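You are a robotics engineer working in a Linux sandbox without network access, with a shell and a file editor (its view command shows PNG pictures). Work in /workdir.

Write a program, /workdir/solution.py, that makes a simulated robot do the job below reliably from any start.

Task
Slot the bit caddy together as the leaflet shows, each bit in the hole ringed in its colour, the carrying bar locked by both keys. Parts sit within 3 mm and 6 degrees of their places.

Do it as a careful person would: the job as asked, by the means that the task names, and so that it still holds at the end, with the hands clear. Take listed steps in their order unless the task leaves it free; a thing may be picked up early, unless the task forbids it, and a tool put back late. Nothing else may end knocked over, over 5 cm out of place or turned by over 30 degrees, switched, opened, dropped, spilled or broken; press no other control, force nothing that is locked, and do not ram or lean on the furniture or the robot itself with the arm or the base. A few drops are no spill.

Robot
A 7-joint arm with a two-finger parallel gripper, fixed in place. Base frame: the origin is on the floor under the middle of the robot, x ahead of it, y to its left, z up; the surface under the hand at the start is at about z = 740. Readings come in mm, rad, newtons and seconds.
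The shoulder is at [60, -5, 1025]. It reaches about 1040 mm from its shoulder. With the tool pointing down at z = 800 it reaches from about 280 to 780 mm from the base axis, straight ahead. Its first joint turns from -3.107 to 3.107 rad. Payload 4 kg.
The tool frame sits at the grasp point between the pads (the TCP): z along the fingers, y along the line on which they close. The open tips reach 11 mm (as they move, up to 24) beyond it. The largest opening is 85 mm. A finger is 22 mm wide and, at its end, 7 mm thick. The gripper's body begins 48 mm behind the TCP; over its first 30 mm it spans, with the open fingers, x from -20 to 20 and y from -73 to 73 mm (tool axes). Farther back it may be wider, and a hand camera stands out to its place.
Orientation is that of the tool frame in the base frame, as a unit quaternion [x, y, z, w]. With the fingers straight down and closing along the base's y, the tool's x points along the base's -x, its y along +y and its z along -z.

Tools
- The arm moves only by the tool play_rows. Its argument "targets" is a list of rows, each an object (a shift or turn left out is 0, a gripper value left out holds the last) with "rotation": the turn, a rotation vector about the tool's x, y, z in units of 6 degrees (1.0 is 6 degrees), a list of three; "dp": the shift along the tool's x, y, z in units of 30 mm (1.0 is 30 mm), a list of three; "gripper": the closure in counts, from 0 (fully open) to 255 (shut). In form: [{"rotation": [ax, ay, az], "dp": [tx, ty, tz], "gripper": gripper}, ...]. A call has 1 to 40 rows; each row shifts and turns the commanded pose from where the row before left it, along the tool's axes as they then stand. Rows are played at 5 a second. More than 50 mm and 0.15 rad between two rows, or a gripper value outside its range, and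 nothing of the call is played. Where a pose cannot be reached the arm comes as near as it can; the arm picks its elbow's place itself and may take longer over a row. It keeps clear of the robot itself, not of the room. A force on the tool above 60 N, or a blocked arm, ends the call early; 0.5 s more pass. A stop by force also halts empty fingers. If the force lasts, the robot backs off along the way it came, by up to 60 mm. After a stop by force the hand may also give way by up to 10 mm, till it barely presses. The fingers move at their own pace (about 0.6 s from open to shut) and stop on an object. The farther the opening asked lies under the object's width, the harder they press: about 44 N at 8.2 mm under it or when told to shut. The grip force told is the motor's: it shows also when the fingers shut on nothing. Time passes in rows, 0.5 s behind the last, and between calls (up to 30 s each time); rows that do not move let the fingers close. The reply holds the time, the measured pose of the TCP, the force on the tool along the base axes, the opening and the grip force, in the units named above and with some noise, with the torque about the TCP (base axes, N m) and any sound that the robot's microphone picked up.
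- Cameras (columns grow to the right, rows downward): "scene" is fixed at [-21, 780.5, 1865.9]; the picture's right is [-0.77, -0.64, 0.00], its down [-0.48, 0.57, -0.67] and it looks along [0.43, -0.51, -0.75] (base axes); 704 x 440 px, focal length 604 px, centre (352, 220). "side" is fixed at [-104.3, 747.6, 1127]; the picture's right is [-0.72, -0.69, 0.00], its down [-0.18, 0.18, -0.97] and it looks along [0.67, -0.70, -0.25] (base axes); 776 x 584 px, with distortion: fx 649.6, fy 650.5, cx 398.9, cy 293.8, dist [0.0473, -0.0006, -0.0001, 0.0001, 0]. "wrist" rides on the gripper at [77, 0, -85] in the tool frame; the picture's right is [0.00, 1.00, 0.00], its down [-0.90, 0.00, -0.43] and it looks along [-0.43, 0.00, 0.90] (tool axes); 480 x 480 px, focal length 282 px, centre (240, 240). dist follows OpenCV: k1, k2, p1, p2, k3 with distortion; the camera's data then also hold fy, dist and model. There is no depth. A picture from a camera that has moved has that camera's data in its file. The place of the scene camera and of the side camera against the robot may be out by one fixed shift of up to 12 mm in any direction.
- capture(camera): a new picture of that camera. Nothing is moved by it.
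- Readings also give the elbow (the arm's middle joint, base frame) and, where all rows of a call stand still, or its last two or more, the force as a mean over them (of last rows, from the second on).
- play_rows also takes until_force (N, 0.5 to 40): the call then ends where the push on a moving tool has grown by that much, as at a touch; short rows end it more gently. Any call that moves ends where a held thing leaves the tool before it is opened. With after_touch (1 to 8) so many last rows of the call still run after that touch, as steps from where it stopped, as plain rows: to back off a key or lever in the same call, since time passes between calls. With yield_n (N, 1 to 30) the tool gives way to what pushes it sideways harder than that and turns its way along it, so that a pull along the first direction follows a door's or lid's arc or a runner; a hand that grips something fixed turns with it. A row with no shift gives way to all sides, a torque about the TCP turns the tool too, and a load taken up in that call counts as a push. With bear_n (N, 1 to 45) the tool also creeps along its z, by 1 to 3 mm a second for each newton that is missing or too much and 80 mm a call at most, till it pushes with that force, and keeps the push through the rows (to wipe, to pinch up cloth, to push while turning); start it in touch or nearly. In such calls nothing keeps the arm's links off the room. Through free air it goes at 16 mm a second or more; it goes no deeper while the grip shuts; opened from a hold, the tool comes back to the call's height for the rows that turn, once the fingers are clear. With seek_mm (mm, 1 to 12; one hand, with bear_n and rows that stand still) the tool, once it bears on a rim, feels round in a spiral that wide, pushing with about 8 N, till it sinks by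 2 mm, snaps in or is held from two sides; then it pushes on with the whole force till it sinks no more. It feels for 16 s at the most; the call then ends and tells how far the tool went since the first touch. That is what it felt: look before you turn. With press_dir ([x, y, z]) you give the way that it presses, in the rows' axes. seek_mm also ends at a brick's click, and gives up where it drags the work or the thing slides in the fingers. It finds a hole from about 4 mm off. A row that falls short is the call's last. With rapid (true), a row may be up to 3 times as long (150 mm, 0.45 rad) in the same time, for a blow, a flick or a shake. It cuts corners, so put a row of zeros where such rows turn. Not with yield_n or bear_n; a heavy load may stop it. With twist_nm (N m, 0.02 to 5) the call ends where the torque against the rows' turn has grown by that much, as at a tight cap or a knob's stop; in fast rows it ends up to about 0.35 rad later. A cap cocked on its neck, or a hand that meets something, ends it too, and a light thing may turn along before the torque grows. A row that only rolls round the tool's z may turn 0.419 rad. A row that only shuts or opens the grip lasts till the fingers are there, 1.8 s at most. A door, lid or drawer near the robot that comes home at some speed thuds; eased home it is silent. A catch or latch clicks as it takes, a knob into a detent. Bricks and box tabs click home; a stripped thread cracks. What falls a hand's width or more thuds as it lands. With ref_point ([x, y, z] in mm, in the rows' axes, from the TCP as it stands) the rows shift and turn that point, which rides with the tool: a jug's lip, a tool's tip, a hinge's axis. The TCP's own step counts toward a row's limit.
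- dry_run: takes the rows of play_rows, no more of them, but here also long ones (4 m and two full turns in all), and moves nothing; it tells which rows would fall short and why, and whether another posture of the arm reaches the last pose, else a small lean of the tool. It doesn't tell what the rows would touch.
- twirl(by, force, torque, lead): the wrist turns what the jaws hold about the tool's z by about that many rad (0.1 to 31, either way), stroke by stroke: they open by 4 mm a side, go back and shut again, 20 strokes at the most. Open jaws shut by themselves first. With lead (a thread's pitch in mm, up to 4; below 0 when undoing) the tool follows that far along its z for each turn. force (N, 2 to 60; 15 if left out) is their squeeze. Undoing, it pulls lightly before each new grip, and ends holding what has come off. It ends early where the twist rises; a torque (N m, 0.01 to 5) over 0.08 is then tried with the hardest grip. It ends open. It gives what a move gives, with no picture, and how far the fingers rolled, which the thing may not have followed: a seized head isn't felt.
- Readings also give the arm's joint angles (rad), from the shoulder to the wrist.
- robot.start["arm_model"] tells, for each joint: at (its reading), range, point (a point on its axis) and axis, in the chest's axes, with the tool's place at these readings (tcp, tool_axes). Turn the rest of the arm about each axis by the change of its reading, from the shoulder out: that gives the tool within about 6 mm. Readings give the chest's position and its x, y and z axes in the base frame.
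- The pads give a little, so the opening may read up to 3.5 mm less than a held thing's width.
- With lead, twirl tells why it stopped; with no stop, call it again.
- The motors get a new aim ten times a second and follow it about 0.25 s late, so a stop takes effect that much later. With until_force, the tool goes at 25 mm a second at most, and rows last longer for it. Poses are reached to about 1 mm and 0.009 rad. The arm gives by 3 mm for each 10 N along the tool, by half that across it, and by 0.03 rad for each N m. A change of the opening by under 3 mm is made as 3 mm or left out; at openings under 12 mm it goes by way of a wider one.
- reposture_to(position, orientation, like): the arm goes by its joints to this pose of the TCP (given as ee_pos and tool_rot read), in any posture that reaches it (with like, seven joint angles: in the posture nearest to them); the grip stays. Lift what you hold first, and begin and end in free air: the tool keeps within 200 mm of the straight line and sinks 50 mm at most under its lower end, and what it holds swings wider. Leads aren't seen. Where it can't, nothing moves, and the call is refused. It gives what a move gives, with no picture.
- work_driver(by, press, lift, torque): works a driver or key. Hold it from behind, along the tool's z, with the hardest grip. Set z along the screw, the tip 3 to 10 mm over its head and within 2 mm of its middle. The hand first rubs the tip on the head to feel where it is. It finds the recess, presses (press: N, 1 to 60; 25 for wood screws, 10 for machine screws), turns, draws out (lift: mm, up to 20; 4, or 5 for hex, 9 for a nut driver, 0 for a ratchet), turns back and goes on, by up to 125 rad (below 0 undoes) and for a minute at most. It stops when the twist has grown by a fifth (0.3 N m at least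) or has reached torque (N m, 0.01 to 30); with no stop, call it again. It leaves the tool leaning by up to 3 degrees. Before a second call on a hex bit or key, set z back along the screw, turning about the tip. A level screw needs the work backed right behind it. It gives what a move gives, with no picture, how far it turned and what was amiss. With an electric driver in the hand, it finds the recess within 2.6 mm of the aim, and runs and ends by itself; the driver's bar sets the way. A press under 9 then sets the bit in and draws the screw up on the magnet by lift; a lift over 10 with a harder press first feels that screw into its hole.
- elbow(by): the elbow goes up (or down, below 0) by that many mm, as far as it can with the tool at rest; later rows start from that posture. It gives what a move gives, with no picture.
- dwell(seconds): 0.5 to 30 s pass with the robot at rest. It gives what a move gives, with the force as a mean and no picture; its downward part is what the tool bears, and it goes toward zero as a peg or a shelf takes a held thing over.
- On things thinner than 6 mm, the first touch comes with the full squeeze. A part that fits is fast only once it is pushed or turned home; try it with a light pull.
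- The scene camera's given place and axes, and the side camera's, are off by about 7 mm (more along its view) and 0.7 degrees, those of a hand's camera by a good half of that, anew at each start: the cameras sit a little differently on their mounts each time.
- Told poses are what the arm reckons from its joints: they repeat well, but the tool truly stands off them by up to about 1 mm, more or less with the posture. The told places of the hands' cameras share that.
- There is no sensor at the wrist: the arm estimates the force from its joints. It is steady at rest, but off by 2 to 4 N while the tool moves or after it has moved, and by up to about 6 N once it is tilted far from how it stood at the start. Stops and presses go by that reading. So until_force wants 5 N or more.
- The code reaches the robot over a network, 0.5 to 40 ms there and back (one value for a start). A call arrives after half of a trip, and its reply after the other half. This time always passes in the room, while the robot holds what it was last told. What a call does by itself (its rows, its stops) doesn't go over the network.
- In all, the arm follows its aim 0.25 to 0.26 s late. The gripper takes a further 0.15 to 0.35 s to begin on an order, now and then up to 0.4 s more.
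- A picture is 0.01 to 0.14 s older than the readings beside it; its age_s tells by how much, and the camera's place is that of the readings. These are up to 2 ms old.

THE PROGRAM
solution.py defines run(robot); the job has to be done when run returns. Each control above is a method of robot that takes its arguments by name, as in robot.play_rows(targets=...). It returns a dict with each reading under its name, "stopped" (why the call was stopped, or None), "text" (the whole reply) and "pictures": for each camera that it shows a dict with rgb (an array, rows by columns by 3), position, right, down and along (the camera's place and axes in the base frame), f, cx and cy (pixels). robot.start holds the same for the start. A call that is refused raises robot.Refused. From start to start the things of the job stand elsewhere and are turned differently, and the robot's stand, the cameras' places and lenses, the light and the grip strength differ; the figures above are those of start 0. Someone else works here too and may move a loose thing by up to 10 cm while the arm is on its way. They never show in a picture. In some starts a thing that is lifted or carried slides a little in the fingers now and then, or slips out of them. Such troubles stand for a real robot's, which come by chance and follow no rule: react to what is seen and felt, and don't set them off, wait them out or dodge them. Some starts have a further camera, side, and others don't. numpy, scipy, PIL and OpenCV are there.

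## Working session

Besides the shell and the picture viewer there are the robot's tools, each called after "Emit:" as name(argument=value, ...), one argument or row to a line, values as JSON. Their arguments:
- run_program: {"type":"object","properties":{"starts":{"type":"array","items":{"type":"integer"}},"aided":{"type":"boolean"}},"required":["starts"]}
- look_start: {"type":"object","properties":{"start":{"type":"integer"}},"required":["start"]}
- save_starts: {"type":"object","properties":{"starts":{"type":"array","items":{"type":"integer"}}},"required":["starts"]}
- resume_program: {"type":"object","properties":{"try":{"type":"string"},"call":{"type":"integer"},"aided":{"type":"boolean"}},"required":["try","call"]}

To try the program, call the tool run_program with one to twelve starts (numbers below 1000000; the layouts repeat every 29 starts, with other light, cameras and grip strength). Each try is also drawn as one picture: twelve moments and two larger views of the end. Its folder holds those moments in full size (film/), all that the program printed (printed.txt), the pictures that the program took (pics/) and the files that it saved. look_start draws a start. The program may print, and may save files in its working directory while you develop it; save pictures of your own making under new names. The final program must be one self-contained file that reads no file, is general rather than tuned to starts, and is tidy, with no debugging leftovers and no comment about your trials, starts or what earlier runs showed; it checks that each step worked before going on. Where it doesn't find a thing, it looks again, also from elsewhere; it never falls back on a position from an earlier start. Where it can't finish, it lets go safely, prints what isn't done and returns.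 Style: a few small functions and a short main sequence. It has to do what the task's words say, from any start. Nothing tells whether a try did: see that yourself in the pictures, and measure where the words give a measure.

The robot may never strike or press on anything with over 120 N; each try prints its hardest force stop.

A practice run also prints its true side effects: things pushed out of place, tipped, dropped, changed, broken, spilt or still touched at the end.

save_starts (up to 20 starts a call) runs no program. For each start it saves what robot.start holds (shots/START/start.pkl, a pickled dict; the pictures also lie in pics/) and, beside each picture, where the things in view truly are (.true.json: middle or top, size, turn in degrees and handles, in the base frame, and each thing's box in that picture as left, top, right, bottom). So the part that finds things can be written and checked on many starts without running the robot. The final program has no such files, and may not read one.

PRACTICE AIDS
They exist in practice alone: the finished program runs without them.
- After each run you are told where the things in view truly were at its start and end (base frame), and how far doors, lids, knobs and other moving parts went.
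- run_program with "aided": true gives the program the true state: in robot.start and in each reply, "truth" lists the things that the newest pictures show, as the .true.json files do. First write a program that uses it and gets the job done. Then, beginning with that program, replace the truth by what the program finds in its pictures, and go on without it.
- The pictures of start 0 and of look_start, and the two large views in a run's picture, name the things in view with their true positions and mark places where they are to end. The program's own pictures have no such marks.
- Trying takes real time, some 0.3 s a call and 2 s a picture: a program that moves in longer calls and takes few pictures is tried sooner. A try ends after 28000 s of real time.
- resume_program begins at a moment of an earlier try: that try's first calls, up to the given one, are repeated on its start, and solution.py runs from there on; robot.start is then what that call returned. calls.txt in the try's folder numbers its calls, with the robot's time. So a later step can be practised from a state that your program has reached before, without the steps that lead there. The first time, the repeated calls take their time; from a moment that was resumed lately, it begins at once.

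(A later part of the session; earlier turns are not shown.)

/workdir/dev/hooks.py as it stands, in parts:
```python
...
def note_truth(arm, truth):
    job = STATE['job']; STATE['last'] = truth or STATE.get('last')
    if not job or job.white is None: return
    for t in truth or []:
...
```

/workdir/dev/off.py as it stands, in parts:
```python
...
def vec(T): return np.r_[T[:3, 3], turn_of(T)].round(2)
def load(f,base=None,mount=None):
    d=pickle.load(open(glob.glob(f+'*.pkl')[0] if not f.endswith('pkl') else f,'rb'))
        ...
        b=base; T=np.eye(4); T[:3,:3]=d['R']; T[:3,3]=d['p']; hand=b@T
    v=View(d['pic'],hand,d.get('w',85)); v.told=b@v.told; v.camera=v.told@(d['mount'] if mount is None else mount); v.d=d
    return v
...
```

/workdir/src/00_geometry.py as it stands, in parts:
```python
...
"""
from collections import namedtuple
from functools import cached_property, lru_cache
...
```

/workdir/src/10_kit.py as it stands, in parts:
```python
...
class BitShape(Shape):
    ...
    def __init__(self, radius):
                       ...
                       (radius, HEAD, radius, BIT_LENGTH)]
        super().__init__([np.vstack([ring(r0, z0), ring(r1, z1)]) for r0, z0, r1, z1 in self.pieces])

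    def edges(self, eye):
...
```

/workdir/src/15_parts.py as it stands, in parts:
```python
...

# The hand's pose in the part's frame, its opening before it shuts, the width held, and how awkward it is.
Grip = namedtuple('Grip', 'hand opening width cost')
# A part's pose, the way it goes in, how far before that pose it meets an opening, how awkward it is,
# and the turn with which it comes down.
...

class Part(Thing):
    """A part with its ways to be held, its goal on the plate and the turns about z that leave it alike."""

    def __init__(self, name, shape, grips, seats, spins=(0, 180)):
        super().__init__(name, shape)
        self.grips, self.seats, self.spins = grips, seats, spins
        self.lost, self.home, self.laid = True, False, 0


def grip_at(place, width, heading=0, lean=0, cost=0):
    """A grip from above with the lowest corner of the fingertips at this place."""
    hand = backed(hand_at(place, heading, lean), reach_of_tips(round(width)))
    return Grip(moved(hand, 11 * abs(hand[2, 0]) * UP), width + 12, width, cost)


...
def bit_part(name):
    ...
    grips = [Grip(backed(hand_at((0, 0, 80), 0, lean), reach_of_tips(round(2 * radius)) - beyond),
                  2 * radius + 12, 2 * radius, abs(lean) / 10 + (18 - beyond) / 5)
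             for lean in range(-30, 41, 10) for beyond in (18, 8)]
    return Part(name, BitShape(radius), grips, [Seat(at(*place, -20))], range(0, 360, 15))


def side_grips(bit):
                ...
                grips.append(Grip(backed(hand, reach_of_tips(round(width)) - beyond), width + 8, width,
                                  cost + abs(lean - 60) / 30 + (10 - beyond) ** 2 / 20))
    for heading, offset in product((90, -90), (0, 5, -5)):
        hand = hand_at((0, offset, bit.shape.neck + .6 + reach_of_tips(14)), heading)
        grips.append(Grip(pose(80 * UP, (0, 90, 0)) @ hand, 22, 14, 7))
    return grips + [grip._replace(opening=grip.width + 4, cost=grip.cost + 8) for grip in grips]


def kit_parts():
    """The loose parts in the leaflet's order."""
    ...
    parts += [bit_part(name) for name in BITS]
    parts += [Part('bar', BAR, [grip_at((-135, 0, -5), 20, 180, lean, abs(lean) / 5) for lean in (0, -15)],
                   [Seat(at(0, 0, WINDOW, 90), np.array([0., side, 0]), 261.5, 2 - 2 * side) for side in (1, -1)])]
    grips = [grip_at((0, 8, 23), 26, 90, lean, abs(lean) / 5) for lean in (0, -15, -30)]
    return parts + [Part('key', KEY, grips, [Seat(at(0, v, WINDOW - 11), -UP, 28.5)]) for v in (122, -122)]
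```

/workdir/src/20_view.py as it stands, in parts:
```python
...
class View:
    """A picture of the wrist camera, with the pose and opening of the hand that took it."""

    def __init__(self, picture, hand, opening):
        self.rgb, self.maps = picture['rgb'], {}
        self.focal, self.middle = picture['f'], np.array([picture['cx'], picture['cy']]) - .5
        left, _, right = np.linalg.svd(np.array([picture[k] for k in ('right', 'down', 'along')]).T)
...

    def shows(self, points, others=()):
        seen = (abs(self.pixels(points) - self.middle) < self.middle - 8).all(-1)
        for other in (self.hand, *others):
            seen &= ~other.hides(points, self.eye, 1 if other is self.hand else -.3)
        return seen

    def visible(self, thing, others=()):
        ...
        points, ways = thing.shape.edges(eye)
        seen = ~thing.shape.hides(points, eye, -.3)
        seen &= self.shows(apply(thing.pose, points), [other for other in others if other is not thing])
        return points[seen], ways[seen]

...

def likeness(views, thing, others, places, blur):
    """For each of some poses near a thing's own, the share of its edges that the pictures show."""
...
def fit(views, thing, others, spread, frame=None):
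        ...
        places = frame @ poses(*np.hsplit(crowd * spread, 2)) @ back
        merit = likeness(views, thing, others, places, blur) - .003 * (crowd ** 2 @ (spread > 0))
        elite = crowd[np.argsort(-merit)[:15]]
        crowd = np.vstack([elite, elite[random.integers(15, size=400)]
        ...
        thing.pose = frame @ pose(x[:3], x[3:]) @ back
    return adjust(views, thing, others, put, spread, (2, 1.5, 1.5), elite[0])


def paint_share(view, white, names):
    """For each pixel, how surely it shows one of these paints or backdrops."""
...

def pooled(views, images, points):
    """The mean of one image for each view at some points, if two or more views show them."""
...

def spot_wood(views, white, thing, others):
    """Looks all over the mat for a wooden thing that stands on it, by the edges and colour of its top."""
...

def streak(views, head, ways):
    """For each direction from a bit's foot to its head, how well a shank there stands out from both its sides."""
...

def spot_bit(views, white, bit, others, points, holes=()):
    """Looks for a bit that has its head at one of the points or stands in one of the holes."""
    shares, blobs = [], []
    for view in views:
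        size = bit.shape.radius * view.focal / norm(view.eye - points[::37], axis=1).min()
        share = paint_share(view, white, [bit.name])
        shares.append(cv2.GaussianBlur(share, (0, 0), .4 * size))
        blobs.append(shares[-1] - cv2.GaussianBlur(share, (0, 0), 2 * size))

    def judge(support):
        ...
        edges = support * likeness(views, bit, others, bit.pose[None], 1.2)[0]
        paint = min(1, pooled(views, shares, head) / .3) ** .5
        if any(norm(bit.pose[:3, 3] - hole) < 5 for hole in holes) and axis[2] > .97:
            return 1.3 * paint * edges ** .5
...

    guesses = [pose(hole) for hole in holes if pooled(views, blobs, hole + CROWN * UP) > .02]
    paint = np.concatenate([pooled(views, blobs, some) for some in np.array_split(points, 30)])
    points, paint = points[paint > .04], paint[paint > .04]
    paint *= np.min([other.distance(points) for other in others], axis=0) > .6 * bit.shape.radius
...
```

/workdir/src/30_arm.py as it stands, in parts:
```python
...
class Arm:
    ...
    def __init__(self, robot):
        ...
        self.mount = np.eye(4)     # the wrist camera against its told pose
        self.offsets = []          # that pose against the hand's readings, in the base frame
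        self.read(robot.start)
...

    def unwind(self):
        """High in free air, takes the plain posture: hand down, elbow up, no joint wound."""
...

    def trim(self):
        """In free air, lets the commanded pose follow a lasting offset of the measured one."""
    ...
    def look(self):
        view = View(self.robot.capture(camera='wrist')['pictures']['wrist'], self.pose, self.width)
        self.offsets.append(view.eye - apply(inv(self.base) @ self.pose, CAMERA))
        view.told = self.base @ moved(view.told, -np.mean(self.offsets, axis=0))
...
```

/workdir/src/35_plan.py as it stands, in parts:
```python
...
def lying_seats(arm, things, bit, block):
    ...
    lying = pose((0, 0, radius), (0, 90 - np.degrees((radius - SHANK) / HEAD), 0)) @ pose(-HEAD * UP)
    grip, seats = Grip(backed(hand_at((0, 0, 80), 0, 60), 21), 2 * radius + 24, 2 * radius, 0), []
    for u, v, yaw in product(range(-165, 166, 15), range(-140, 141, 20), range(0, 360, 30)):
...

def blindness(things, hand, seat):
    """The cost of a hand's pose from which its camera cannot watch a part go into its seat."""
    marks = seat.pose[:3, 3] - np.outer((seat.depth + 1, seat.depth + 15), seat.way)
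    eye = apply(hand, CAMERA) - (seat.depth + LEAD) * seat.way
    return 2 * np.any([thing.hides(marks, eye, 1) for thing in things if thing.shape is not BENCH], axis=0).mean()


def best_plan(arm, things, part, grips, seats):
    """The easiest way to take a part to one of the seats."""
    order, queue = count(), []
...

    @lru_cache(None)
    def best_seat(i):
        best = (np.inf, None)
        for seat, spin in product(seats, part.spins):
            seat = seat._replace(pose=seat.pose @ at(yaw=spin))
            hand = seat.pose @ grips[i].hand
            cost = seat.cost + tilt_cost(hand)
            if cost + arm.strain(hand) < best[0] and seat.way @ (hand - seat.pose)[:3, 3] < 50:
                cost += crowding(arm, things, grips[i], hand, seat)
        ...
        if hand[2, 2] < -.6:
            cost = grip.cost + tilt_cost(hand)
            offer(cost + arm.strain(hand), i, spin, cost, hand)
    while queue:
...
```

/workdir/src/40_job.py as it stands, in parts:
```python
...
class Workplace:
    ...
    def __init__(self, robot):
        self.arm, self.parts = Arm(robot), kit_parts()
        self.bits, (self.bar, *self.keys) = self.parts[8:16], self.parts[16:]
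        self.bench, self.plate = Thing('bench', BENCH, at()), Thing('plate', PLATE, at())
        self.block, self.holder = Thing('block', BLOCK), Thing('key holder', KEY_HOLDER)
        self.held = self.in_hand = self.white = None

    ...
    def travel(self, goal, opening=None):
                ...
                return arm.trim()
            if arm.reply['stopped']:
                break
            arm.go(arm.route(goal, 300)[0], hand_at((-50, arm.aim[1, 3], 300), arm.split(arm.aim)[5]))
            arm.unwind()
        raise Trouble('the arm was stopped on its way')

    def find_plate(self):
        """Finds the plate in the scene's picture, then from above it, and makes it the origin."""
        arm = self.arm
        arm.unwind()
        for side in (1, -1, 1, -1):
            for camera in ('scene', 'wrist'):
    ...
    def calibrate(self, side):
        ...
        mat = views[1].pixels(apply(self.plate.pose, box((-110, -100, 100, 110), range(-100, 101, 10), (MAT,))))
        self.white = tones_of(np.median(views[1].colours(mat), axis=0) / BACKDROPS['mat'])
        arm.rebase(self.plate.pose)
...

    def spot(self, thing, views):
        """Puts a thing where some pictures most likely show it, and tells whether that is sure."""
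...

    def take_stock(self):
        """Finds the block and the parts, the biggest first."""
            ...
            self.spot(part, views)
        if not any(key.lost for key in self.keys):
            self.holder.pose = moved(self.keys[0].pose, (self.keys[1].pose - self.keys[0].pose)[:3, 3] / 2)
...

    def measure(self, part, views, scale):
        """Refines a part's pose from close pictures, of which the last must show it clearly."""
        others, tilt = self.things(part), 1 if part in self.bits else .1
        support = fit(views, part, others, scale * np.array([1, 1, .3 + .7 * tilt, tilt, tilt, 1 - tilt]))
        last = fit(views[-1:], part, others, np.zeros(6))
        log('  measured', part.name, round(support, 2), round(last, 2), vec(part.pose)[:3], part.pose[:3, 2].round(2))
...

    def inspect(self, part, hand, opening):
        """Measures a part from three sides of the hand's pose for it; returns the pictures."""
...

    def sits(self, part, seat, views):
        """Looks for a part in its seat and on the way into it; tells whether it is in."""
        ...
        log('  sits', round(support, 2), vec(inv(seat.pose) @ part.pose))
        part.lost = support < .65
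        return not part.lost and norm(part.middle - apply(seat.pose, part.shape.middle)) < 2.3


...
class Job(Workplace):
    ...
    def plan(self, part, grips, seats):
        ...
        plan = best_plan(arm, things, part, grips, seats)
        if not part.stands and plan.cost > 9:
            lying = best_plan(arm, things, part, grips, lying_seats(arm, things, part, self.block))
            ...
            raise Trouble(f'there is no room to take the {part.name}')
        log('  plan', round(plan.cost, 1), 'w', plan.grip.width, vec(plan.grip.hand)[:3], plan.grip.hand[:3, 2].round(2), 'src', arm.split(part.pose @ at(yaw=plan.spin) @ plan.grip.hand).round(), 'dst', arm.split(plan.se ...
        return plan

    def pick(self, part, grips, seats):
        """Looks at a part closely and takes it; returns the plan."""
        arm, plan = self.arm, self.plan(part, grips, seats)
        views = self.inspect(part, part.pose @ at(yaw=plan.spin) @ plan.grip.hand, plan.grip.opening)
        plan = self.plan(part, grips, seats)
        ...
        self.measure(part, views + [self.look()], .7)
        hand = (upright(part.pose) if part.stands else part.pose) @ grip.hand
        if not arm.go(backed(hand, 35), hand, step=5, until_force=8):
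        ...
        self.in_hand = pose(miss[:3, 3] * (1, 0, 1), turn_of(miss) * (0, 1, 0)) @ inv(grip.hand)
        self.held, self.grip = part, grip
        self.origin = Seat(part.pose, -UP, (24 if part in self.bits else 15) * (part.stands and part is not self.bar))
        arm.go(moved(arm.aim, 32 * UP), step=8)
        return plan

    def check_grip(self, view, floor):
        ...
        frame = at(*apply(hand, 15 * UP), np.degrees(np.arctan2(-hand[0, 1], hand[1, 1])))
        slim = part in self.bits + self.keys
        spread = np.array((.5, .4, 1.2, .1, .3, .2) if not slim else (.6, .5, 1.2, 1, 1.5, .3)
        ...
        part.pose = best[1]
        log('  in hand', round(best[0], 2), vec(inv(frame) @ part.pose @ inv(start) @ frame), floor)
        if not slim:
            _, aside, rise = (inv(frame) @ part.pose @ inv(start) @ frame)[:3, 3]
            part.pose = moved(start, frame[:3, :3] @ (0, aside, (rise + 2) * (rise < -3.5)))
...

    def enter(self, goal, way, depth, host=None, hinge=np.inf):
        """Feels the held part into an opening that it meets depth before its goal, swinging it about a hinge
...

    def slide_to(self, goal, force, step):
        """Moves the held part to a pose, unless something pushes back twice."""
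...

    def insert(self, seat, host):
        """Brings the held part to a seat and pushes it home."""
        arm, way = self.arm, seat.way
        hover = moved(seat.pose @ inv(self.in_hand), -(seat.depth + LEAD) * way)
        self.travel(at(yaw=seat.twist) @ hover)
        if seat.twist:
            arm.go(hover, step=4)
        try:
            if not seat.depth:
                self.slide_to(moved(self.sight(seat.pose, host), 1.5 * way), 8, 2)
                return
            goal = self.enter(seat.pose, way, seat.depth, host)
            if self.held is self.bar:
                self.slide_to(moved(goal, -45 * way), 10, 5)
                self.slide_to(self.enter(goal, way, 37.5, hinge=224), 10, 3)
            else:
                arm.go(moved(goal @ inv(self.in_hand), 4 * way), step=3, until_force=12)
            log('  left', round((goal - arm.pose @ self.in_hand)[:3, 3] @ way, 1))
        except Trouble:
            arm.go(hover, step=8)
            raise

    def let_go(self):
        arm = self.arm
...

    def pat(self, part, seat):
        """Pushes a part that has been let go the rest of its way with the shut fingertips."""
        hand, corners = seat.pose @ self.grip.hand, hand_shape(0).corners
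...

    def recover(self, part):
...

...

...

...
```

```bash
cd /workdir; cp -r src src_014; python - <<'E'
import re
p='src/20_view.py'; s=open(p).read()
def rep(a,b,n=1):
    global s
    assert s.count(a)>=1,a
    s=s.replace(a,b)
rep('''    """A picture of the wrist camera, with the pose and opening of the hand that took it."""

    def __init__(self, picture, hand, opening):
        self.rgb, self.maps = picture['rgb'], {}
''','''    """A picture of the wrist camera, with the pose and opening of the hand and the tones of the white plate."""

    def __init__(self, picture, hand, opening, white):
        self.rgb, self.white, self.maps = picture['rgb'], white, {}
''')
rep('''    def shows(self, points, others=()):''','''    def paint(self, *names):
        """For each pixel, from 0 to 255, how surely it shows one of these paints or backdrops."""
        if names not in self.maps:
            tones, odds = self.tones() - self.white.astype('f4'), {}
            for name, paint in ({name: bit[2] for name, bit in BITS.items()} | BACKDROPS).items():
                tone = tones_of(np.array(paint)).astype('f4')
                width = np.array([.1 + .22 * norm(tone[:2])] * 2 + [.4], 'f4')
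                odds[name] = np.exp(-.5 * (tones - tone) ** 2 @ width ** -2)
            share = sum(odds[name] for name in names) / (sum(odds.values()) + .02)
            self.maps[names] = (255 * share * self.clear).astype('u1')
        return self.maps[names]

    def shows(self, points, others=()):''')
a=s.index('def paint_share'); b=s.index('def pooled'); s=s[:a]+s[b:]
rep('''def likeness(views, thing, others, places, blur):''','''def tint(views, thing, others, places):
    """For each of some poses near a bit's own, how well its head has its paint and its foot is no dark hole."""
    if thing.name not in BITS:
        return np.ones(len(places))
    paint, dark = [np.full((len(places), 1), .4)], [np.zeros((len(places), 1))]
    for view in views:
        head, foot = (view.pixels(apply(places, points[view.shows(apply(thing.pose, points), others, thing)]))
                      for points in (thing.shape.head, thing.shape.foot))
        paint.append(view.sample(view.paint(thing.name), head) / 255)
        dark.append((view.white[2] - 1 - tones_of(view.sample(view.rgb, foot) + VEIL)[..., 2]).clip(0, .3))
    return (.4 + 1.5 * np.hstack(paint).mean(1).clip(0, .4)) * (1 - np.hstack(dark).mean(1))


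def likeness(views, thing, others, places, blur):''')
rep('''    def shows(self, points, others=()):
        seen = (abs(self.pixels(points) - self.middle) < self.middle - 8).all(-1)
        for other in (self.hand, *others):
            seen &= ~other.hides(points, self.eye, 1 if other is self.hand else -.3)
        return seen''','''    def shows(self, points, others=(), owner=None):
        seen = (abs(self.pixels(points) - self.middle) < self.middle - 8).all(-1)
        for other in (self.hand, *others):
            if other is not owner:
                seen &= ~other.hides(points, self.eye, 1 if other is self.hand else -.3)
        return seen''')
rep('''        seen = ~thing.shape.hides(points, eye, -.3)
        seen &= self.shows(apply(thing.pose, points), [other for other in others if other is not thing])
''','''        seen = ~thing.shape.hides(points, eye, -.3) & self.shows(apply(thing.pose, points), others, thing)
''')
rep('''        merit = likeness(views, thing, others, places, blur) - .003 * (crowd ** 2 @ (spread > 0))
''','''        merit = likeness(views, thing, others, places, blur) * tint(views, thing, others, places)
        merit -= .003 * (crowd ** 2 @ (spread > 0))
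''')
rep('''    return adjust(views, thing, others, put, spread, (2, 1.5, 1.5), elite[0])
''','''    support = adjust(views, thing, others, put, spread, (2, 1.5, 1.5), elite[0])
    return support * tint(views, thing, others, thing.pose[None])[0]
''')
a=s.index('def spot_wood'); b=s.index('def streak')
s=s[:a]+'''def wood_guesses(views, thing, others, foot):
    """Likely poses (score, pose) of a wooden thing with its foot at some height, by the edges and colour of its top."""
    brim = min(thing.shape.corners[:, 2].max(), 60)
    grid = np.moveaxis(np.mgrid[-170:171:2, -480:481:2], 0, -1)
    plane = np.dstack([grid, np.full(grid.shape[:2], foot + brim)])
    woods = ['dark wood'] if thing.shape in (BAR, KEY) else ['plate', 'bench', 'block', 'dark wood', 'white']
    colour = cv2.dilate(pooled(views, [view.paint(*woods) for view in views], plane) / 255, np.ones((5, 5)))
    for other in others:
        if other.shape is not BENCH:
            colour *= other.distance(plane * (1, 1, 0) + np.clip(other.middle[2], foot + 8, foot + brim) * UP) > 4
    weight = colour.clip(0, .4) / (sum(view.sample(view.clear, view.pixels(plane)) for view in views) + 1.5)
    maps = [(weight * sum(view.edginess(plane, at(yaw=k * 22.5)[:3, 0], 1.2) for view in views)).astype('f4')
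            for k in range(8)]
    points, ways = (a[thing.shape.lines[0][:, 2] == brim] for a in thing.shape.lines)
    scores = []
    for yaw in range(0, 180, 2):
        cells = np.rint(apply(at(yaw=yaw), points)[:, :2] / 2).astype(int)
        layers = np.rint((np.degrees(np.arctan2(ways[:, 1], ways[:, 0])) + yaw) / 22.5).astype(int) % 8
        scores.append(sum(np.roll(maps[k], -cell, (0, 1)) for k, cell in zip(layers, cells)).ravel())
    places, score, yaws = grid.reshape(-1, 2), np.max(scores, 0), 2 * np.argmax(scores, 0)
    return [(score[i], at(*places[i], foot, yaws[i])) for i in peaks(places, score, 7, 10)]


def spot_wood(views, thing, others, feet):
    """Looks all over the mat for a wooden thing that stands with its foot at one of some heights."""
    guesses = sorted((guess for foot in feet for guess in wood_guesses(views, thing, others, foot)),
                     key=lambda guess: -guess[0])[:9 + len(feet)]
    guesses = [((score / guesses[0][0]) ** .3, place) for score, place in guesses]
    return best_fit(views, thing, others, guesses, (1.5, 1.5, 2 if len(feet) > 1 else .4, 0, 0, .7))


'''+s[b:]
rep('def spot_bit(views, white, bit, others, points, holes=()):','def spot_bit(views, bit, others, points, holes=()):')
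rep('''    """Looks for a bit that has its head at one of the points or stands in one of the holes."""''','''    """Looks for a bit that has its head at one of the points, stands in one of the holes or is where it was."""''')
rep('''    shares, blobs = [], []
''','''    blobs = []
''')
rep('''        share = paint_share(view, white, [bit.name])
        shares.append(cv2.GaussianBlur(share, (0, 0), .4 * size))
        blobs.append(shares[-1] - cv2.GaussianBlur(share, (0, 0), 2 * size))
''','''        share = view.paint(bit.name).astype('f4') / 255
        blobs.append(cv2.GaussianBlur(share, (0, 0), .4 * size) - cv2.GaussianBlur(share, (0, 0), 2 * size))
''')
rep("        paint = min(1, pooled(views, shares, head) / .3) ** .5\n","        paint = tint(views, bit, others, bit.pose[None])[0] ** .5\n")
rep('''    guesses = [pose(hole) for hole in holes if pooled(views, blobs, hole + CROWN * UP) > .02]
''','''    guesses = [pose(hole) for hole in holes if pooled(views, blobs, hole + CROWN * UP) > .02]
    guesses += [] if bit.pose is None else [bit.pose]
''')
open(p,'w').write(s)
p='src/10_kit.py'; s=open(p).read()
rep('''        super().__init__([np.vstack([ring(r0, z0), ring(r1, z1)]) for r0, z0, r1, z1 in self.pieces])
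''','''        self.head = np.vstack([ring(.7 * radius, z, n=6) for z in (HEAD + 3, BIT_LENGTH - 3)])
        self.foot = np.vstack([ring(2, z, n=4) for z in (1.5, 5)])
        super().__init__([np.vstack([ring(r0, z0), ring(r1, z1)]) for r0, z0, r1, z1 in self.pieces])
''')
open(p,'w').write(s)
p='src/30_arm.py'; s=open(p).read()
rep("self.pose, self.width)\n        self.offsets","self.pose, self.width, self.white)\n        self.offsets")
rep("        self.offsets = []          # that pose","        self.white = None          # the tones of the plate in that camera's pictures\n        self.offsets = []          # that pose")
open(p,'w').write(s)
E
cat dev/test_stock.py dev/test_bits.py; sed -n 1,30p dev/truth.py
```

```text
from off import *
import core, truth
core.vec=vec; core.STATE={}
L=[]
core.log=lambda *a: L.append(' '.join(map(str,a)))
NOM=[at(-55,370,MAT),at(-55,425,MAT),at(133,0,MAT,90),at(70,310,MAT,90),at(130,310,MAT,90),at(-55,209,MAT),at(-55,262,MAT),at(-55,315,MAT)]+[None]*8+[at(-133,0,-14,90),at(-105,-250,MAT),at(-105,-320,MAT)]
def job_of(run,s):
    D=f'/workdir/runs/{run}_start{s}/'
    V=[load(f) for f in sorted(glob.glob(D+'v*_survey.pkl'))][:12]
    c=load(sorted(glob.glob(D+'v*_cal.pkl'))[-4],V[0].d['base'],V[0].d['mount'])
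    j=Job.__new__(Job); j.parts=kit_parts(); j.bits,(j.bar,*j.keys)=j.parts[8:16],j.parts[16:]
    j.bench,j.plate=Thing('bench',BENCH,at()),Thing('plate',PLATE,at()); j.block,j.holder=Thing('block',BLOCK),Thing('key holder',KEY_HOLDER)
    j.white=tones_of(np.median(c.colours(c.pixels(box((-110, -100, 100, 110), range(-100, 101, 10), (MAT,)))),axis=0)/BACKDROPS['mat']); j.held=None
    j.survey=lambda l:V
    return j,V
if __name__=='__main__':
  for s in map(int,sys.argv[2:]):
    j,V=job_of(sys.argv[1],s); t=time.time(); L.clear(); S={}
    sp=j.spot
    def spot(th,v):
        r=sp(th,v); S[id(th)]=float(L[-1].split('(')[0].split('False')[0].split()[-1]); return r
    j.spot=spot
    j.take_stock(); B=truth.bits(s); out=[]
    for p in j.parts:
        if p in j.bits: e=99 if p.lost else norm(apply(p.pose,43.5*UP)-B[p.name][0]) if p.name in B else -1
        else: e=99 if p.lost else min(norm((p.pose-T)[:3,3]) for q,T in zip(j.parts,NOM) if q.name==p.name)
        out.append(f"{p.name[:3]}{'' if p.lost or p.stands else '*'} {S[id(p)]:.2f}/{e:.0f}"+('!!' if e>4 else ''))
    print(s,f'{time.time()-t:.0f}s blk {S[id(j.block)]}/{norm(j.block.pose[:2,3]-(30,-310)):.0f}',' '.join(out),flush=True)
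from test_stock import *
for s in map(int,sys.argv[2:]):
    j,V=job_of(sys.argv[1],s); j.block.pose=at(30,-310,MAT); j.holder.pose=at(-105,-285,MAT); B=truth.bits(s); t=time.time(); out=[]
    for p,T in zip(j.parts,NOM):
        if T is not None: p.pose,p.lost=T,False
    for p in j.bits:
        j.spot(p,V); sup=float(L[-1].split('(')[0].split('False')[0].split()[-1])
        e=99 if p.lost else norm(apply(p.pose,43.5*UP)-B[p.name][0])
        out.append(f"{p.name[:3]}{'' if p.lost or p.stands else '*'} {sup:.2f}/{e:.0f}"+('!!' if e>4 else ''))
    import resource
    print(s,f'{time.time()-t:.0f}s',resource.getrusage(0).ru_maxrss//1024,' '.join(out),flush=True)
import json,glob,numpy as np,pickle
def things(s):
    T={}
    for f in glob.glob(f'/workdir/shots/{s%29}/pics/*.true.json'):
        for t in json.load(open(f))['things']: T[(t['name'],tuple(t['centre']))]=t
    return list(T.values())
def kit(s):
    t=[t for t in things(s) if t['name']=='tenoned rail'][0]
    yaw=t['yaw']+90; a=np.radians(yaw)
    return np.array([t['centre'][0]-133*np.cos(a),t['centre'][1]-133*np.sin(a),776]),yaw
def bits(s):
    o,yaw=kit(s); a=np.radians(yaw); R=np.array([[np.cos(a),-np.sin(a),0],[np.sin(a),np.cos(a),0],[0,0,1]])
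    return {t['name'].split()[0]:(R.T@(np.array(t['centre'])-o),t['yaw']-yaw,t['tilt']) for t in things(s) if 'bit' in t['name']}
```

```bash
cd /workdir; python - <<'E'
def rep(a,b):
    global s
    assert s.count(a)==1,(s.count(a),a)
    s=s.replace(a,b)
def between(a,b,new):
    global s
    i=s.index(a); j=s.index(b,i) if b else len(s); s=s[:i]+new+s[j:]
p='src/15_parts.py'; s=open(p).read()
between("# The hand's pose in","# A part's pose",'''# The hand's pose in the part's frame, its opening before it shuts, the width held, how awkward it is,
# and the shifts (mm) and turns (degrees) of the part to expect: towards the camera, across the pads, upwards.
Grip = namedtuple('Grip', 'hand opening width cost play')
FIRM, SLIM = (.5, .4, 1.2, .1, .3, .2), (.6, .5, 1.2, 1, 1.5, .3)
SIDEWAYS, BALANCED = (1.2, .8, 1.2, 1.5, 7, 1.5), (.6, .5, 1.2, .3, 3, .3)
''')
between("class Part(","def grip_at",'''class Part(Thing):
    """A part with its grips and seats, the turns about z that leave it alike, and how far off it may be seen."""

    def __init__(self, name, shape, grips, seats, spins=(0, 180), doubt=(1, 1, .4, .1, .1, .9)):
        super().__init__(name, shape)
        self.grips, self.seats, self.spins, self.doubt = grips, seats, spins, np.array(doubt)
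        self.lost, self.home, self.laid = True, False, 0
        self.failures = Counter()


''')
rep("def grip_at(place, width, heading=0, lean=0, cost=0):","def grip_at(place, width, heading, lean, cost, play=FIRM):")
rep("width + 12, width, cost)","width + 12, width, cost, play)")
rep("abs(lean) / 10 + (18 - beyond) / 5)","abs(lean) / 10 + (18 - beyond) / 5, SLIM)")
rep("[Seat(at(*place, -20))], range(0, 360, 15))","[Seat(at(*place, -20))], range(0, 360, 15), (1, 1, 1, 1, 1, 0))")
rep("(10 - beyond) ** 2 / 20))","(10 - beyond) ** 2 / 20, SIDEWAYS))")
rep("@ hand, 22, 14, 7))","@ hand, 22, 14, 7, SIDEWAYS))")
rep("def kit_parts():",'''def bar_grips(x):
    """Grips across the bar with the fingers leaning towards its +x end, which the camera then sees between them."""
    return [grip_at((x, 0, -6), 20, 180, lean, abs(lean + 27) / 4, BALANCED) for lean in (-15, -25, -30)]


def kit_parts():''')
between("    parts += [Part('bar'","    return parts +",'''    seats = [Seat(at(0, -112 * side, WINDOW, 90), np.array([0., side, 0]), 149.5, 2 - 2 * side) for side in (1, -1)]
    parts += [Part('bar', BAR, bar_grips(-20), seats, doubt=(1, 1, .5, .1, 2, .5))]
    grips = [grip_at((0, 8, 23), 26, 90, lean, abs(lean) / 5, SLIM) for lean in (0, -15, -30)]
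''')
open(p,'w').write(s)
p='src/00_geometry.py'; s=open(p).read()
rep("from collections import namedtuple","from collections import Counter, namedtuple")
open(p,'w').write(s)
p='src/35_plan.py'; s=open(p).read()
rep("2 * radius + 24, 2 * radius, 0), []","2 * radius + 24, 2 * radius, 0, SIDEWAYS), []")
between("def blindness","def best_plan",'''def blindness(things, hand, seat):
    """The cost of a hand's pose from which its camera cannot look down on a part that goes into its seat."""
    marks = seat.pose[:3, 3] - np.outer((seat.depth + 1, seat.depth + 15), seat.way)
    eye = apply(hand, CAMERA) - (seat.depth + LEAD) * seat.way
    hidden = np.any([thing.hides(marks, eye, 1) for thing in things if thing.shape is not BENCH], axis=0)
    return 2 * hidden.mean() + 16 * max(.85 - unit(eye - marks[0])[2], 0)


''')
rep("seat.way @ (hand - seat.pose)[:3, 3] < 50:","seat.way @ hand[:3, 2] > 0:")
rep("            cost = grip.cost + tilt_cost(hand)\n","            cost = grip.cost + tilt_cost(hand) + 3 * part.failures[grip.hand.tobytes()]\n")
open(p,'w').write(s)

p='src/40_job.py'; s=open(p).read()
rep("self.held = self.in_hand = self.white = None","self.held = self.in_hand = self.grip = self.origin = None")
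rep("        self.bits, (self.bar, *self.keys) = self.parts[8:16], self.parts[16:]","        self.gables, self.bits, (self.bar, *self.keys) = self.parts[:2], self.parts[8:16], self.parts[16:]")
rep("self.white = tones_of(","arm.white = tones_of(")
between("            if arm.reply['stopped']:\n","    def find_plate",'''            if arm.reply['stopped']:
                break
            self.unwind()
        raise Trouble('the arm was stopped on its way')

    def unwind(self):
        arm = self.arm
        arm.go(arm.route(arm.aim, max(arm.aim[2, 3], 250))[0])
        arm.unwind(np.array([-50, np.clip(arm.aim[1, 3], -300, 300), 330]))

''')
rep("        arm.unwind()\n        for side","        arm.unwind(arm.aim[:3, 3])\n        for side")
between("    def spot(self","    def take_stock",'''    def spot(self, thing, views, lenience=0, feet=(MAT,)):
        """Puts a thing where some pictures most likely show it, and tells whether that is sure."""
        if thing in self.bits:
            space = np.mgrid[-184:300:4, -640:500:4, TABLE + 6:86:4].astype('f4').reshape(3, -1).T
            holes = self.free_holes(thing) + [thing.seats[0].pose[:3, 3]]
            support = spot_bit(views, thing, self.things(thing), space, holes)
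            for hole in holes:
                if support and norm(thing.middle - hole - thing.shape.middle) < 5 and thing.pose[2, 2] > .97:
                    thing.pose = pose(hole)
        else:
            support = spot_wood(views, thing, self.things(thing), np.add(feet, 10 * (thing is self.bar)))
        thing.lost = support + lenience < (.55 if thing in self.bits else .6 if len(feet) == 1 else .72)
        log('  spot', thing.name, round(support, 2), thing.pose is not None and (vec(thing.pose)[:3], thing.pose[:3, 2].round(2), vec(thing.pose)[5]))
        return not thing.lost

''')
between("        if not any(key.lost","    def measure",'''        for part in self.parts:
            if part.lost:
                self.find(part)
        self.holder.pose = moved(self.keys[0].pose, (self.keys[1].pose - self.keys[0].pose)[:3, 3] / 2)

    def find(self, thing):
        """Looks again for a thing, by turns around its likeliest place and everywhere from new lookouts."""
        for i, shift in enumerate((None, (30, 60, -30), None, (-30, -60, -30), None)):
            if shift or thing.pose is not None:
                lookouts = np.add(LOOKOUTS, shift) if shift else around(thing.middle)
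                if self.spot(thing, self.survey(lookouts), .035 * i, range(TABLE, WINDOW, 6)):
                    return
        raise Trouble(f'the {thing.name} is not to be seen')

''')
rep('''        others, tilt = self.things(part), 1 if part in self.bits else .1
        support = fit(views, part, others, scale * np.array([1, 1, .3 + .7 * tilt, tilt, tilt, 1 - tilt]))
''','''        others = self.things(part)
        support = fit(views, part, others, scale * part.doubt)
''')
between("    def inspect","    def sits",'''    def inspect(self, part, hand):
        """Measures a part from three sides of the hand's pose for it; returns the pictures."""
        views = []
        for shift in ((0, 40, 0), (-60, 0, 0), (0, -40, 0)):
            for back in range(HOVER + 30, 200, 20):
                goal = backed(hand, back) @ pose(shift)
                if clearance(self.things(), [goal], 85) > 12:
                    break
            self.travel(goal, 85)
            views.append(self.look())
        if part in self.bits and not part.stands:
            near = apply(part.pose, CROWN * UP) + np.mgrid[-18:19:3, -18:19:3, -18:19:3].reshape(3, -1).T
            log('  respot', spot_bit(views, part, self.things(part), near))
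            self.measure(part, views, .7)
        else:
            self.measure(part, views, 2)
        return views

''')
rep('''        part.lost = support < .65
        return not part.lost and norm(part.middle - apply(seat.pose, part.shape.middle)) < 2.3
''','''        miss, part.lost = apply(seat.pose, part.shape.middle) - part.middle, support < .65
        return not part.lost and norm(miss) < 4.5 and miss @ seat.way < 2.3
''')
rep("if not part.stands and plan.cost > 9:","if part in self.bits and not part.stands and plan.cost > 9:")
rep('''        return plan

    def pick(self, part, grips, seats):
        """Looks at a part closely and takes it; returns the plan."""''','''        self.grip = plan.grip
        return plan

    def pick(self, part, grips, seats, lift=32):
        """Looks at a part closely and takes it; returns the seat that it is to go to."""''')
rep("plan.grip.hand, plan.grip.opening)","plan.grip.hand)")
rep("hand = (upright(part.pose) if part.stands else part.pose) @ grip.hand","hand = (upright(part.pose) if part.stands and lift else part.pose) @ grip.hand")
rep("        self.held, self.grip = part, grip\n","        self.held = part\n")
rep('''        arm.go(moved(arm.aim, 32 * UP), step=8)
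        return plan
''','''        arm.go(moved(arm.aim, lift * UP), step=8)
        return plan.seat
''')
between("        slim = part in","        log('  in hand'",'''        falls = [unit(UP + share * start[:3, :3] @ self.origin.pose[2, :3])
                 for share in ((0, 1, 99) if self.grip.play is SIDEWAYS else (0,))]
        guesses = [(0 * UP, 0, 1)] + [(drop * fall, -.1, 1) for drop in range(4, 21, 4) for fall in falls]
        if floor is not None:
            guesses.insert(0, ((start[2, 3] - floor) * UP, .05, .1))
        best = (.65, start)
        for slide, bonus, doubt in guesses:
            if best[0] < .88:
                part.pose = moved(start, -slide)
                support = fit([view], part, self.things(), np.multiply(self.grip.play, (1, 1, doubt, 1, 1, 1)), frame)
                best = max(best, (support + bonus, part.pose), key=lambda found: found[0])
        part.pose = best[1]
''')
rep("        if not slim:\n","        if self.grip.play is FIRM:\n")
between("    def enter","    def slide_to",'''    def enter(self, seat, host):
        """Feels the held part into the opening of its seat; returns the seat's pose as it was found."""
        arm, (goal, way, depth, *_) = self.arm, seat
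        forward, sway = way @ goal[:3, :3], unit(np.cross(arm.pose[:3, 1], way))
        tip = forward * (self.held.shape.corners @ forward).max()
        pivots, hinge = self.grip.play in (SIDEWAYS, BALANCED), np.inf if self.origin.way[2] else 224
        grid = np.array(list(product(np.arange(-6, 6.1, .2), np.arange(-4, 4.1, .2))))
        offsets = grid @ [sway, np.cross(way, sway)]
        prior = 1 / (1 + (norm(grid / (2 if pivots else .7, .7), axis=1)) ** 2) ** 2
        rim, tried = (goal - arm.pose @ self.in_hand)[:3, 3] @ way - 3, []
        for peck in range(28):
            if peck in (0, 1, 5, 12, 20):
                seen = self.sight(goal, host, depth if peck and way[2] else None)
            centre, belief = apply(seen, tip), prior.copy()
            for hand, doubt in tried:
                misses = np.cross(centre + offsets - apply(hand @ self.in_hand, tip), way)
                belief *= 1 - doubt * np.exp(-(norm(misses, axis=1) / .65) ** 4)
            offset = offsets[belief.argmax()]
            trial = pose(centre + offset, np.degrees(np.cross(way, offset)) / hinge) @ moved(seen, -centre)
            hand = trial @ inv(self.in_hand)
            if hand[:3, 2] @ (goal @ self.grip.hand)[:3, 2] < .94 or hand[2, 2] > 0:
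                raise Trouble(f'the {self.held.name} has turned in the fingers')
            arm.go(moved(hand, -way * (max(rim, depth) + 3)), step=10)
            arm.trim()
            arm.go(moved(hand, -way * (depth - 10)), step=1.2 if pivots else 2, until_force=7 if pivots else 12)
            rim = (hand - arm.pose)[:3, 3] @ way
            if rim < depth - 7:
                log('  pecks', peck + 1, offset.round(1))
                return trial
            tried += [(arm.pose, .9), (hand, .3)]
        raise Trouble(f'the {self.held.name} does not go in')

''')
between("    def insert","    def let_go",'''    def insert(self, seat, host):
        """Brings the held part to a seat, pushes it home and lets go."""
        arm, way = self.arm, seat.way
        hover = moved(seat.pose @ inv(self.in_hand), -(seat.depth + LEAD) * way)
        if self.origin.way[2]:
            self.travel(at(yaw=seat.twist) @ hover)
        if seat.twist or not self.origin.way[2]:
            arm.go(hover, step=4, until_force=20)
        try:
            goal = self.enter(seat, host) if seat.depth else self.sight(seat.pose, host)
        except Trouble:
            arm.go(moved(arm.aim, (hover - arm.aim)[:3, 3] @ way * way), hover, step=8)
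            raise
        if not way[2]:
            self.slide_to(goal, 10, 5)
        elif seat.depth:
            arm.go(moved(goal @ inv(self.in_hand), 4 * way), step=3, until_force=12)
        else:
            self.slide_to(moved(goal, 1.5 * way), 8, 2)
        log('  left', round((goal - arm.pose @ self.in_hand)[:3, 3] @ way, 1))

'''.replace(", pushes it home and lets go"," and pushes it home"))
between("    def pat","    def recover",'''    def pat(self, part, seat):
        """Pushes a part that has been let go the rest of its way down with the shut fingertips."""
        hand = seat.pose @ self.grip.hand
        gap = apply(seat.pose, part.shape.corners)[:, 2].max() - apply(hand, hand_shape(0).corners)[:, 2].min()
        self.travel(moved(hand, (gap + 30) * UP), 0)
        self.arm.go(moved(hand, (gap - 3) * UP), step=3, until_force=15)
        self.arm.go(moved(hand, (gap + 30) * UP), step=10)

''')
rep('''        part.lost = True

    def stand_up''','''        part.lost = True
        part.failures[self.grip and self.grip.hand.tobytes()] += 1

    def confirm(self, part, seat):
        """Lets go and checks that the part sits in the caddy, patting it down if it does not."""
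        self.let_go()
        part.home = self.sits(part, seat, [self.look()])
        if not part.home:
            if seat.way[2]:
                self.pat(part, seat)
            part.home = self.sits(part, seat, self.survey(around(seat.pose[:3, 3])))
        if not part.home:
            print(f'The {part.name} does not sit yet.')
        else:
            part.pose = moved(seat.pose, (part.pose - seat.pose)[:3, 3] * (1, 1, 0) * (part is self.bar))

    def stand_up''')
rep("bit.grips, seats).seat","bit.grips, seats)")
between("        self.sits(bit, seat","    def persist",'''        bit.lost = not self.sits(bit, seat, [self.look()])

    def slot(self, part):
        """Takes a board or a standing bit to its place in the caddy."""
        seat = self.pick(part, part.grips, part.seats)
        self.insert(seat, self.plate)
        self.confirm(part, seat)

    def thread(self, bar):
        """Pushes the bar through one gable till it balances there or, taken between the gables, through the other."""
        if abs(bar.middle[2] - WINDOW - 9) > 12:
            seat = self.pick(bar, bar.grips, bar.seats)
            self.insert(seat, self.gables[int(seat.way[1] < 0)])
            return self.let_go()
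        way = np.array([0, -np.sign(bar.middle[1]), 0])
        seat = self.pick(bar, bar_grips(80), [Seat(at(0, 0, WINDOW, 90), way, 37.5)], lift=0)
        self.origin = Seat(moved(seat.pose, (0, bar.middle[1], 0)), way, 0)
        self.slide_to(self.origin.pose, 10, 2)
        self.insert(seat, self.gables[int(way[1] > 0)])
        self.confirm(bar, seat)
        for key, side in zip(self.keys, (1, -1)):
            key.seats = [key.seats[0]._replace(pose=at(0, np.copysign(122, bar.middle[1]) * side, WINDOW - 11))]

    def lock(self, key):
        """Puts a key through the bar; the first, at the end that stands out more, draws the bar to the middle."""
        arm, bar, goal = self.arm, self.bar, key.seats[0]
        seat = self.pick(key, key.grips, [goal._replace(pose=moved(goal.pose, bar.middle * (1, 1, 0)))])
        self.insert(seat, bar)
        excess = (arm.pose @ self.in_hand - goal.pose)[1, 3]
        if key is self.keys[0] and excess * np.sign(goal.pose[1, 3]) > 0:
            arm.go(moved(arm.pose, 2 * UP))
            arm.go(moved(arm.aim, (0, -excess - .7 * np.sign(excess), 0)), step=1, until_force=10)
            seat, bar.pose = (seat._replace(pose=moved(seat.pose, (0, -bar.middle[1], 0))),
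                              moved(bar.pose, (0, -bar.middle[1], 0)))
        self.confirm(key, seat)

    def advance(self, part):
        """One try at a part's next move."""
        log('=====', part.name); STATE['tag'] = part.name.split()[0]
        move = {'bar': self.thread, 'key': self.lock}.get(part.name, self.slot if part.stands else self.stand_up)
        try:
            if self.arm.reply['joint angles'][5] < .2:
                self.unwind()
            move(part)
        except (Trouble, self.arm.robot.Refused) as trouble:
            print(f'Trying again: {trouble}.'); log('TROUBLE', trouble)
            self.recover(part)

''')
open(p,'w').write(s)
p='src/30_arm.py'; s=open(p).read()
between("    def unwind","    def trim",'''    def unwind(self, place):
        """Goes by the joints to a place high in free air, in the plain posture: hand down, elbow up, no joint wound."""
        place = apply(inv(self.base), place)
        bearing = np.arctan2(*(place - SHOULDER)[1::-1])
        hand = hand_at(place, np.degrees(bearing))
        self.read(self.robot.reposture_to(position=list(place), like=[bearing, .5, 0, 1.2, 0, 1.4, 0],
                                          orientation=list(Rotation.from_matrix(hand[:3, :3]).as_quat())))
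        self.aim = self.base @ hand

''')
open(p,'w').write(s)
E
sed -i 's/job.white is None/job.arm.white is None/; s/.mount.: self.mount,/&'" 'white': self.white,/" dev/hooks.py
python - <<'E'
p='/workdir/dev/off.py'; s=open(p).read()
s=s.replace("v=View(d['pic'],hand,d.get('w',85));","v=View(d['pic'],hand,d.get('w',85),d.get('white') if d.get('white') is not None else None if '_cal' in f else white_of(f.rsplit('/',1)[0]));")
s=s.replace("def load(f,","""@lru_cache(None)
def white_of(D):
    d=pickle.load(open(sorted(glob.glob(D+'/v*_survey.pkl'))[0],'rb')); c=load(sorted(glob.glob(D+'/v*_cal.pkl'))[-4],d['base'],d['mount'])
    return tones_of(np.median(c.colours(c.pixels(box((-110, -100, 100, 110), range(-100, 101, 10), (MAT,)))),axis=0)/BACKDROPS['mat'])
def load(f,""",1)
open(p,'w').write(s)
p='/workdir/dev/test_stock.py'; s=open(p).read()
s=s.replace("def spot(th,v):\n        r=sp(th,v);","def spot(th,v,*a):\n        r=sp(th,v,*a);").replace("    j.survey=lambda l:V\n","    j.survey=lambda l:V; j.find=lambda t:None\n")
open(p,'w').write(s)
E
./build.sh t3; cat dev/mock.py | head -60; (OMP_NUM_THREADS=1 python dev/test_stock.py 014 135 235 239 242 249 > /tmp/o1 &  OMP_NUM_THREADS=1 python dev/test_stock.py 014 250 252 253 254 > /tmp/o2; wait); cat /tmp/o1 /tmp/o2 | sed 's/ 0\./ ./g'
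```

```text
1464 solution.py
import sys; sys.path.insert(0,'/workdir/dev')
import core, time, truth
from core import *
np.set_printoptions(suppress=True, linewidth=220)
core.vec=lambda T: np.r_[T[:3, 3], turn_of(T)].round(1)
core.STATE={}
VERB=len(sys.argv)>2
core.log=lambda *a: print(*a) if (VERB or 'plan' in str(a[0]) or '===' in str(a[0]) or 'TROUBLE' in str(a[0])) else None
NOM=[at(-55,370,MAT),at(-55,425,MAT),at(133,0,MAT,90),at(70,310,MAT,90),at(130,310,MAT,90),at(-55,209,MAT),at(-55,262,MAT),at(-55,315,MAT)]+[at(*h,MAT) for h in ((65,-341),(-5,-279),(65,-217),(-5,-403),(-5,-217),(65,-403),(-5,-341),(65,-279))]+[at(-133,0,-14,90),at(-105,-250,MAT),at(-105,-320,MAT)]
class Robot:
    class Refused(Exception): pass
    def __init__(s):
        s.T=hand_at((500,-200,1040),180); s.w=85; s.t=0; s.job=None; s.start=s.reply()
    def reply(s): return {'ee_pos':s.T[:3,3].copy(),'tool_rot':Rotation.from_matrix(s.T[:3,:3]).as_quat(),'width':s.w,'stopped':None,'joint angles':[0]*7}
    def play_rows(s,targets,**o):
        assert 1<=len(targets)<=40
        for r in targets:
            assert norm(r['dp'])*30<=50, r
            assert norm(r['rotation'])*6<=8.59 or (abs(r['rotation'][0])+abs(r['rotation'][1])<1e-6), r
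            s.T=s.T@pose(np.array(r['dp'])*30,np.array(r['rotation'])*6); s.t+=.2
            if 'gripper' in r:
                s.w=85.3-r['gripper']/3
                if r['gripper']==255 and getattr(s.job,'lastplan',None): s.w=s.job.lastplan.grip.width
        s.t+=.5
        return s.reply()
s=int(sys.argv[1])
r=Robot(); job=Job(r); r.job=job
o,yaw=truth.kit(s); job.arm.rebase(at(*o,yaw)); job.white=np.zeros(3)
job.arm.look=lambda: None
core.fit=lambda *a,**k: .95
for p,T in zip(job.parts,NOM): p.pose,p.lost=T,False
job.block.pose=at(30,-310,MAT); job.holder.pose=at(-105,-285,MAT)
_p=job.plan
def plan(*a):
    t=time.time(); job.lastplan=_p(*a); return job.lastplan
job.plan=plan
t0=time.time()
job.survey(LOOKOUTS); print('survey',r.t, [round(job.arm.overreach(eye_at(p))) for p in LOOKOUTS], round(job.arm.overreach(eye_at((-70,0,320)))))
for p in job.parts: job.assemble(p)
print('done',r.t,time.time()-t0)
135 117s blk .94/2 gab .80/2 gab .81/1 ten .84/1 sid .89/2 sid .85/2 div .92/2 div .86/2 div .83/2 bla* .77/2 pur* .73/2 blu* .77/3 gre* .72/3 red 1.09/3 ora 1.11/1 yel 1.12/3 whi 1.07/3 bar .89/2 key .80/2 key .69/2
235 114s blk .92/1 gab .76/1 gab .69/1 ten .84/1 sid .84/1 sid .71/1 div .85/1 div .82/1 div .78/1 bla* .63/2 pur* .64/1 blu* .72/1 gre* .63/2 red 1.02/1 ora 1.02/1 yel 1.03/2 whi .99/1 bar .89/1 key .75/1 key .68/1
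239 106s blk .93/0 gab .81/1 gab .74/1 ten .90/1 sid .88/1 sid .86/1 div .90/1 div .87/1 div .84/1 bla* .71/2 pur* .69/2 blu 1.00/1 gre* .68/1 red 1.05/2 ora 1.06/2 yel 1.07/1 whi 1.04/1 bar .80/1 key .74/0 key .72/0
242 100s blk .89/1 gab .79/1 gab .82/1 ten .91/1 sid .89/1 sid .84/1 div .89/1 div .86/1 div .84/1 bla 1.02/1 pur 1.06/1 blu .63/2 gre* .71/2 red 1.08/1 ora 1.06/1 yel 1.09/1 whi 1.06/1 bar .94/1 key .81/1 key .75/1
249 115s blk .94/1 gab .81/1 gab .81/2 ten .87/0 sid .84/1 sid .81/1 div .93/1 div .90/1 div .83/1 bla* .76/0 pur* .74/0 blu* .75/1 gre* .67/0 red 1.10/1 ora 1.10/1 yel 1.12/1 whi 1.05/1 bar .84/1 key .77/1 key .76/1
250 109s blk .9/1 gab .81/1 gab .76/1 ten .87/1 sid .93/2 sid .91/2 div .89/1 div .91/1 div .85/2 bla .61/2 pur 1.07/1 blu* .75/2 gre* .74/1 red 1.09/1 ora 1.09/1 yel 1.11/1 whi 1.08/1 bar .85/1 key .76/1 key .74/1
252 113s blk .94/1 gab .83/1 gab .85/1 ten .93/1 sid .90/1 sid .92/1 div .95/1 div .91/1 div .90/1 bla* .76/1 pur* .81/1 blu* .82/1 gre* .72/1 red 1.13/1 ora 1.12/1 yel 1.13/1 whi 1.13/1 bar .88/1 key .83/0 key .80/1
253 106s blk .74/1 gab .67/1 gab .61/1 ten .80/1 sid .78/1 sid .56/99!! div .79/1 div .70/1 div .65/200!! bla .92/2 pur* .64/1 blu* .62/0 gre* .67/2 red 1.00/1 ora .97/2 yel .99/2 whi .93/2 bar .81/1 key .67/1 key .71/1
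254 106s blk .87/2 gab .69/1 gab .69/1 ten .79/1 sid .77/1 sid .70/1 div .87/0 div .85/1 div .82/1 bla* .55/2 pur .96/2 blu* .69/1 gre* .63/2 red .99/2 ora 1.00/2 yel .97/2 whi .98/2 bar .77/1 key .78/2 key .67/1
```

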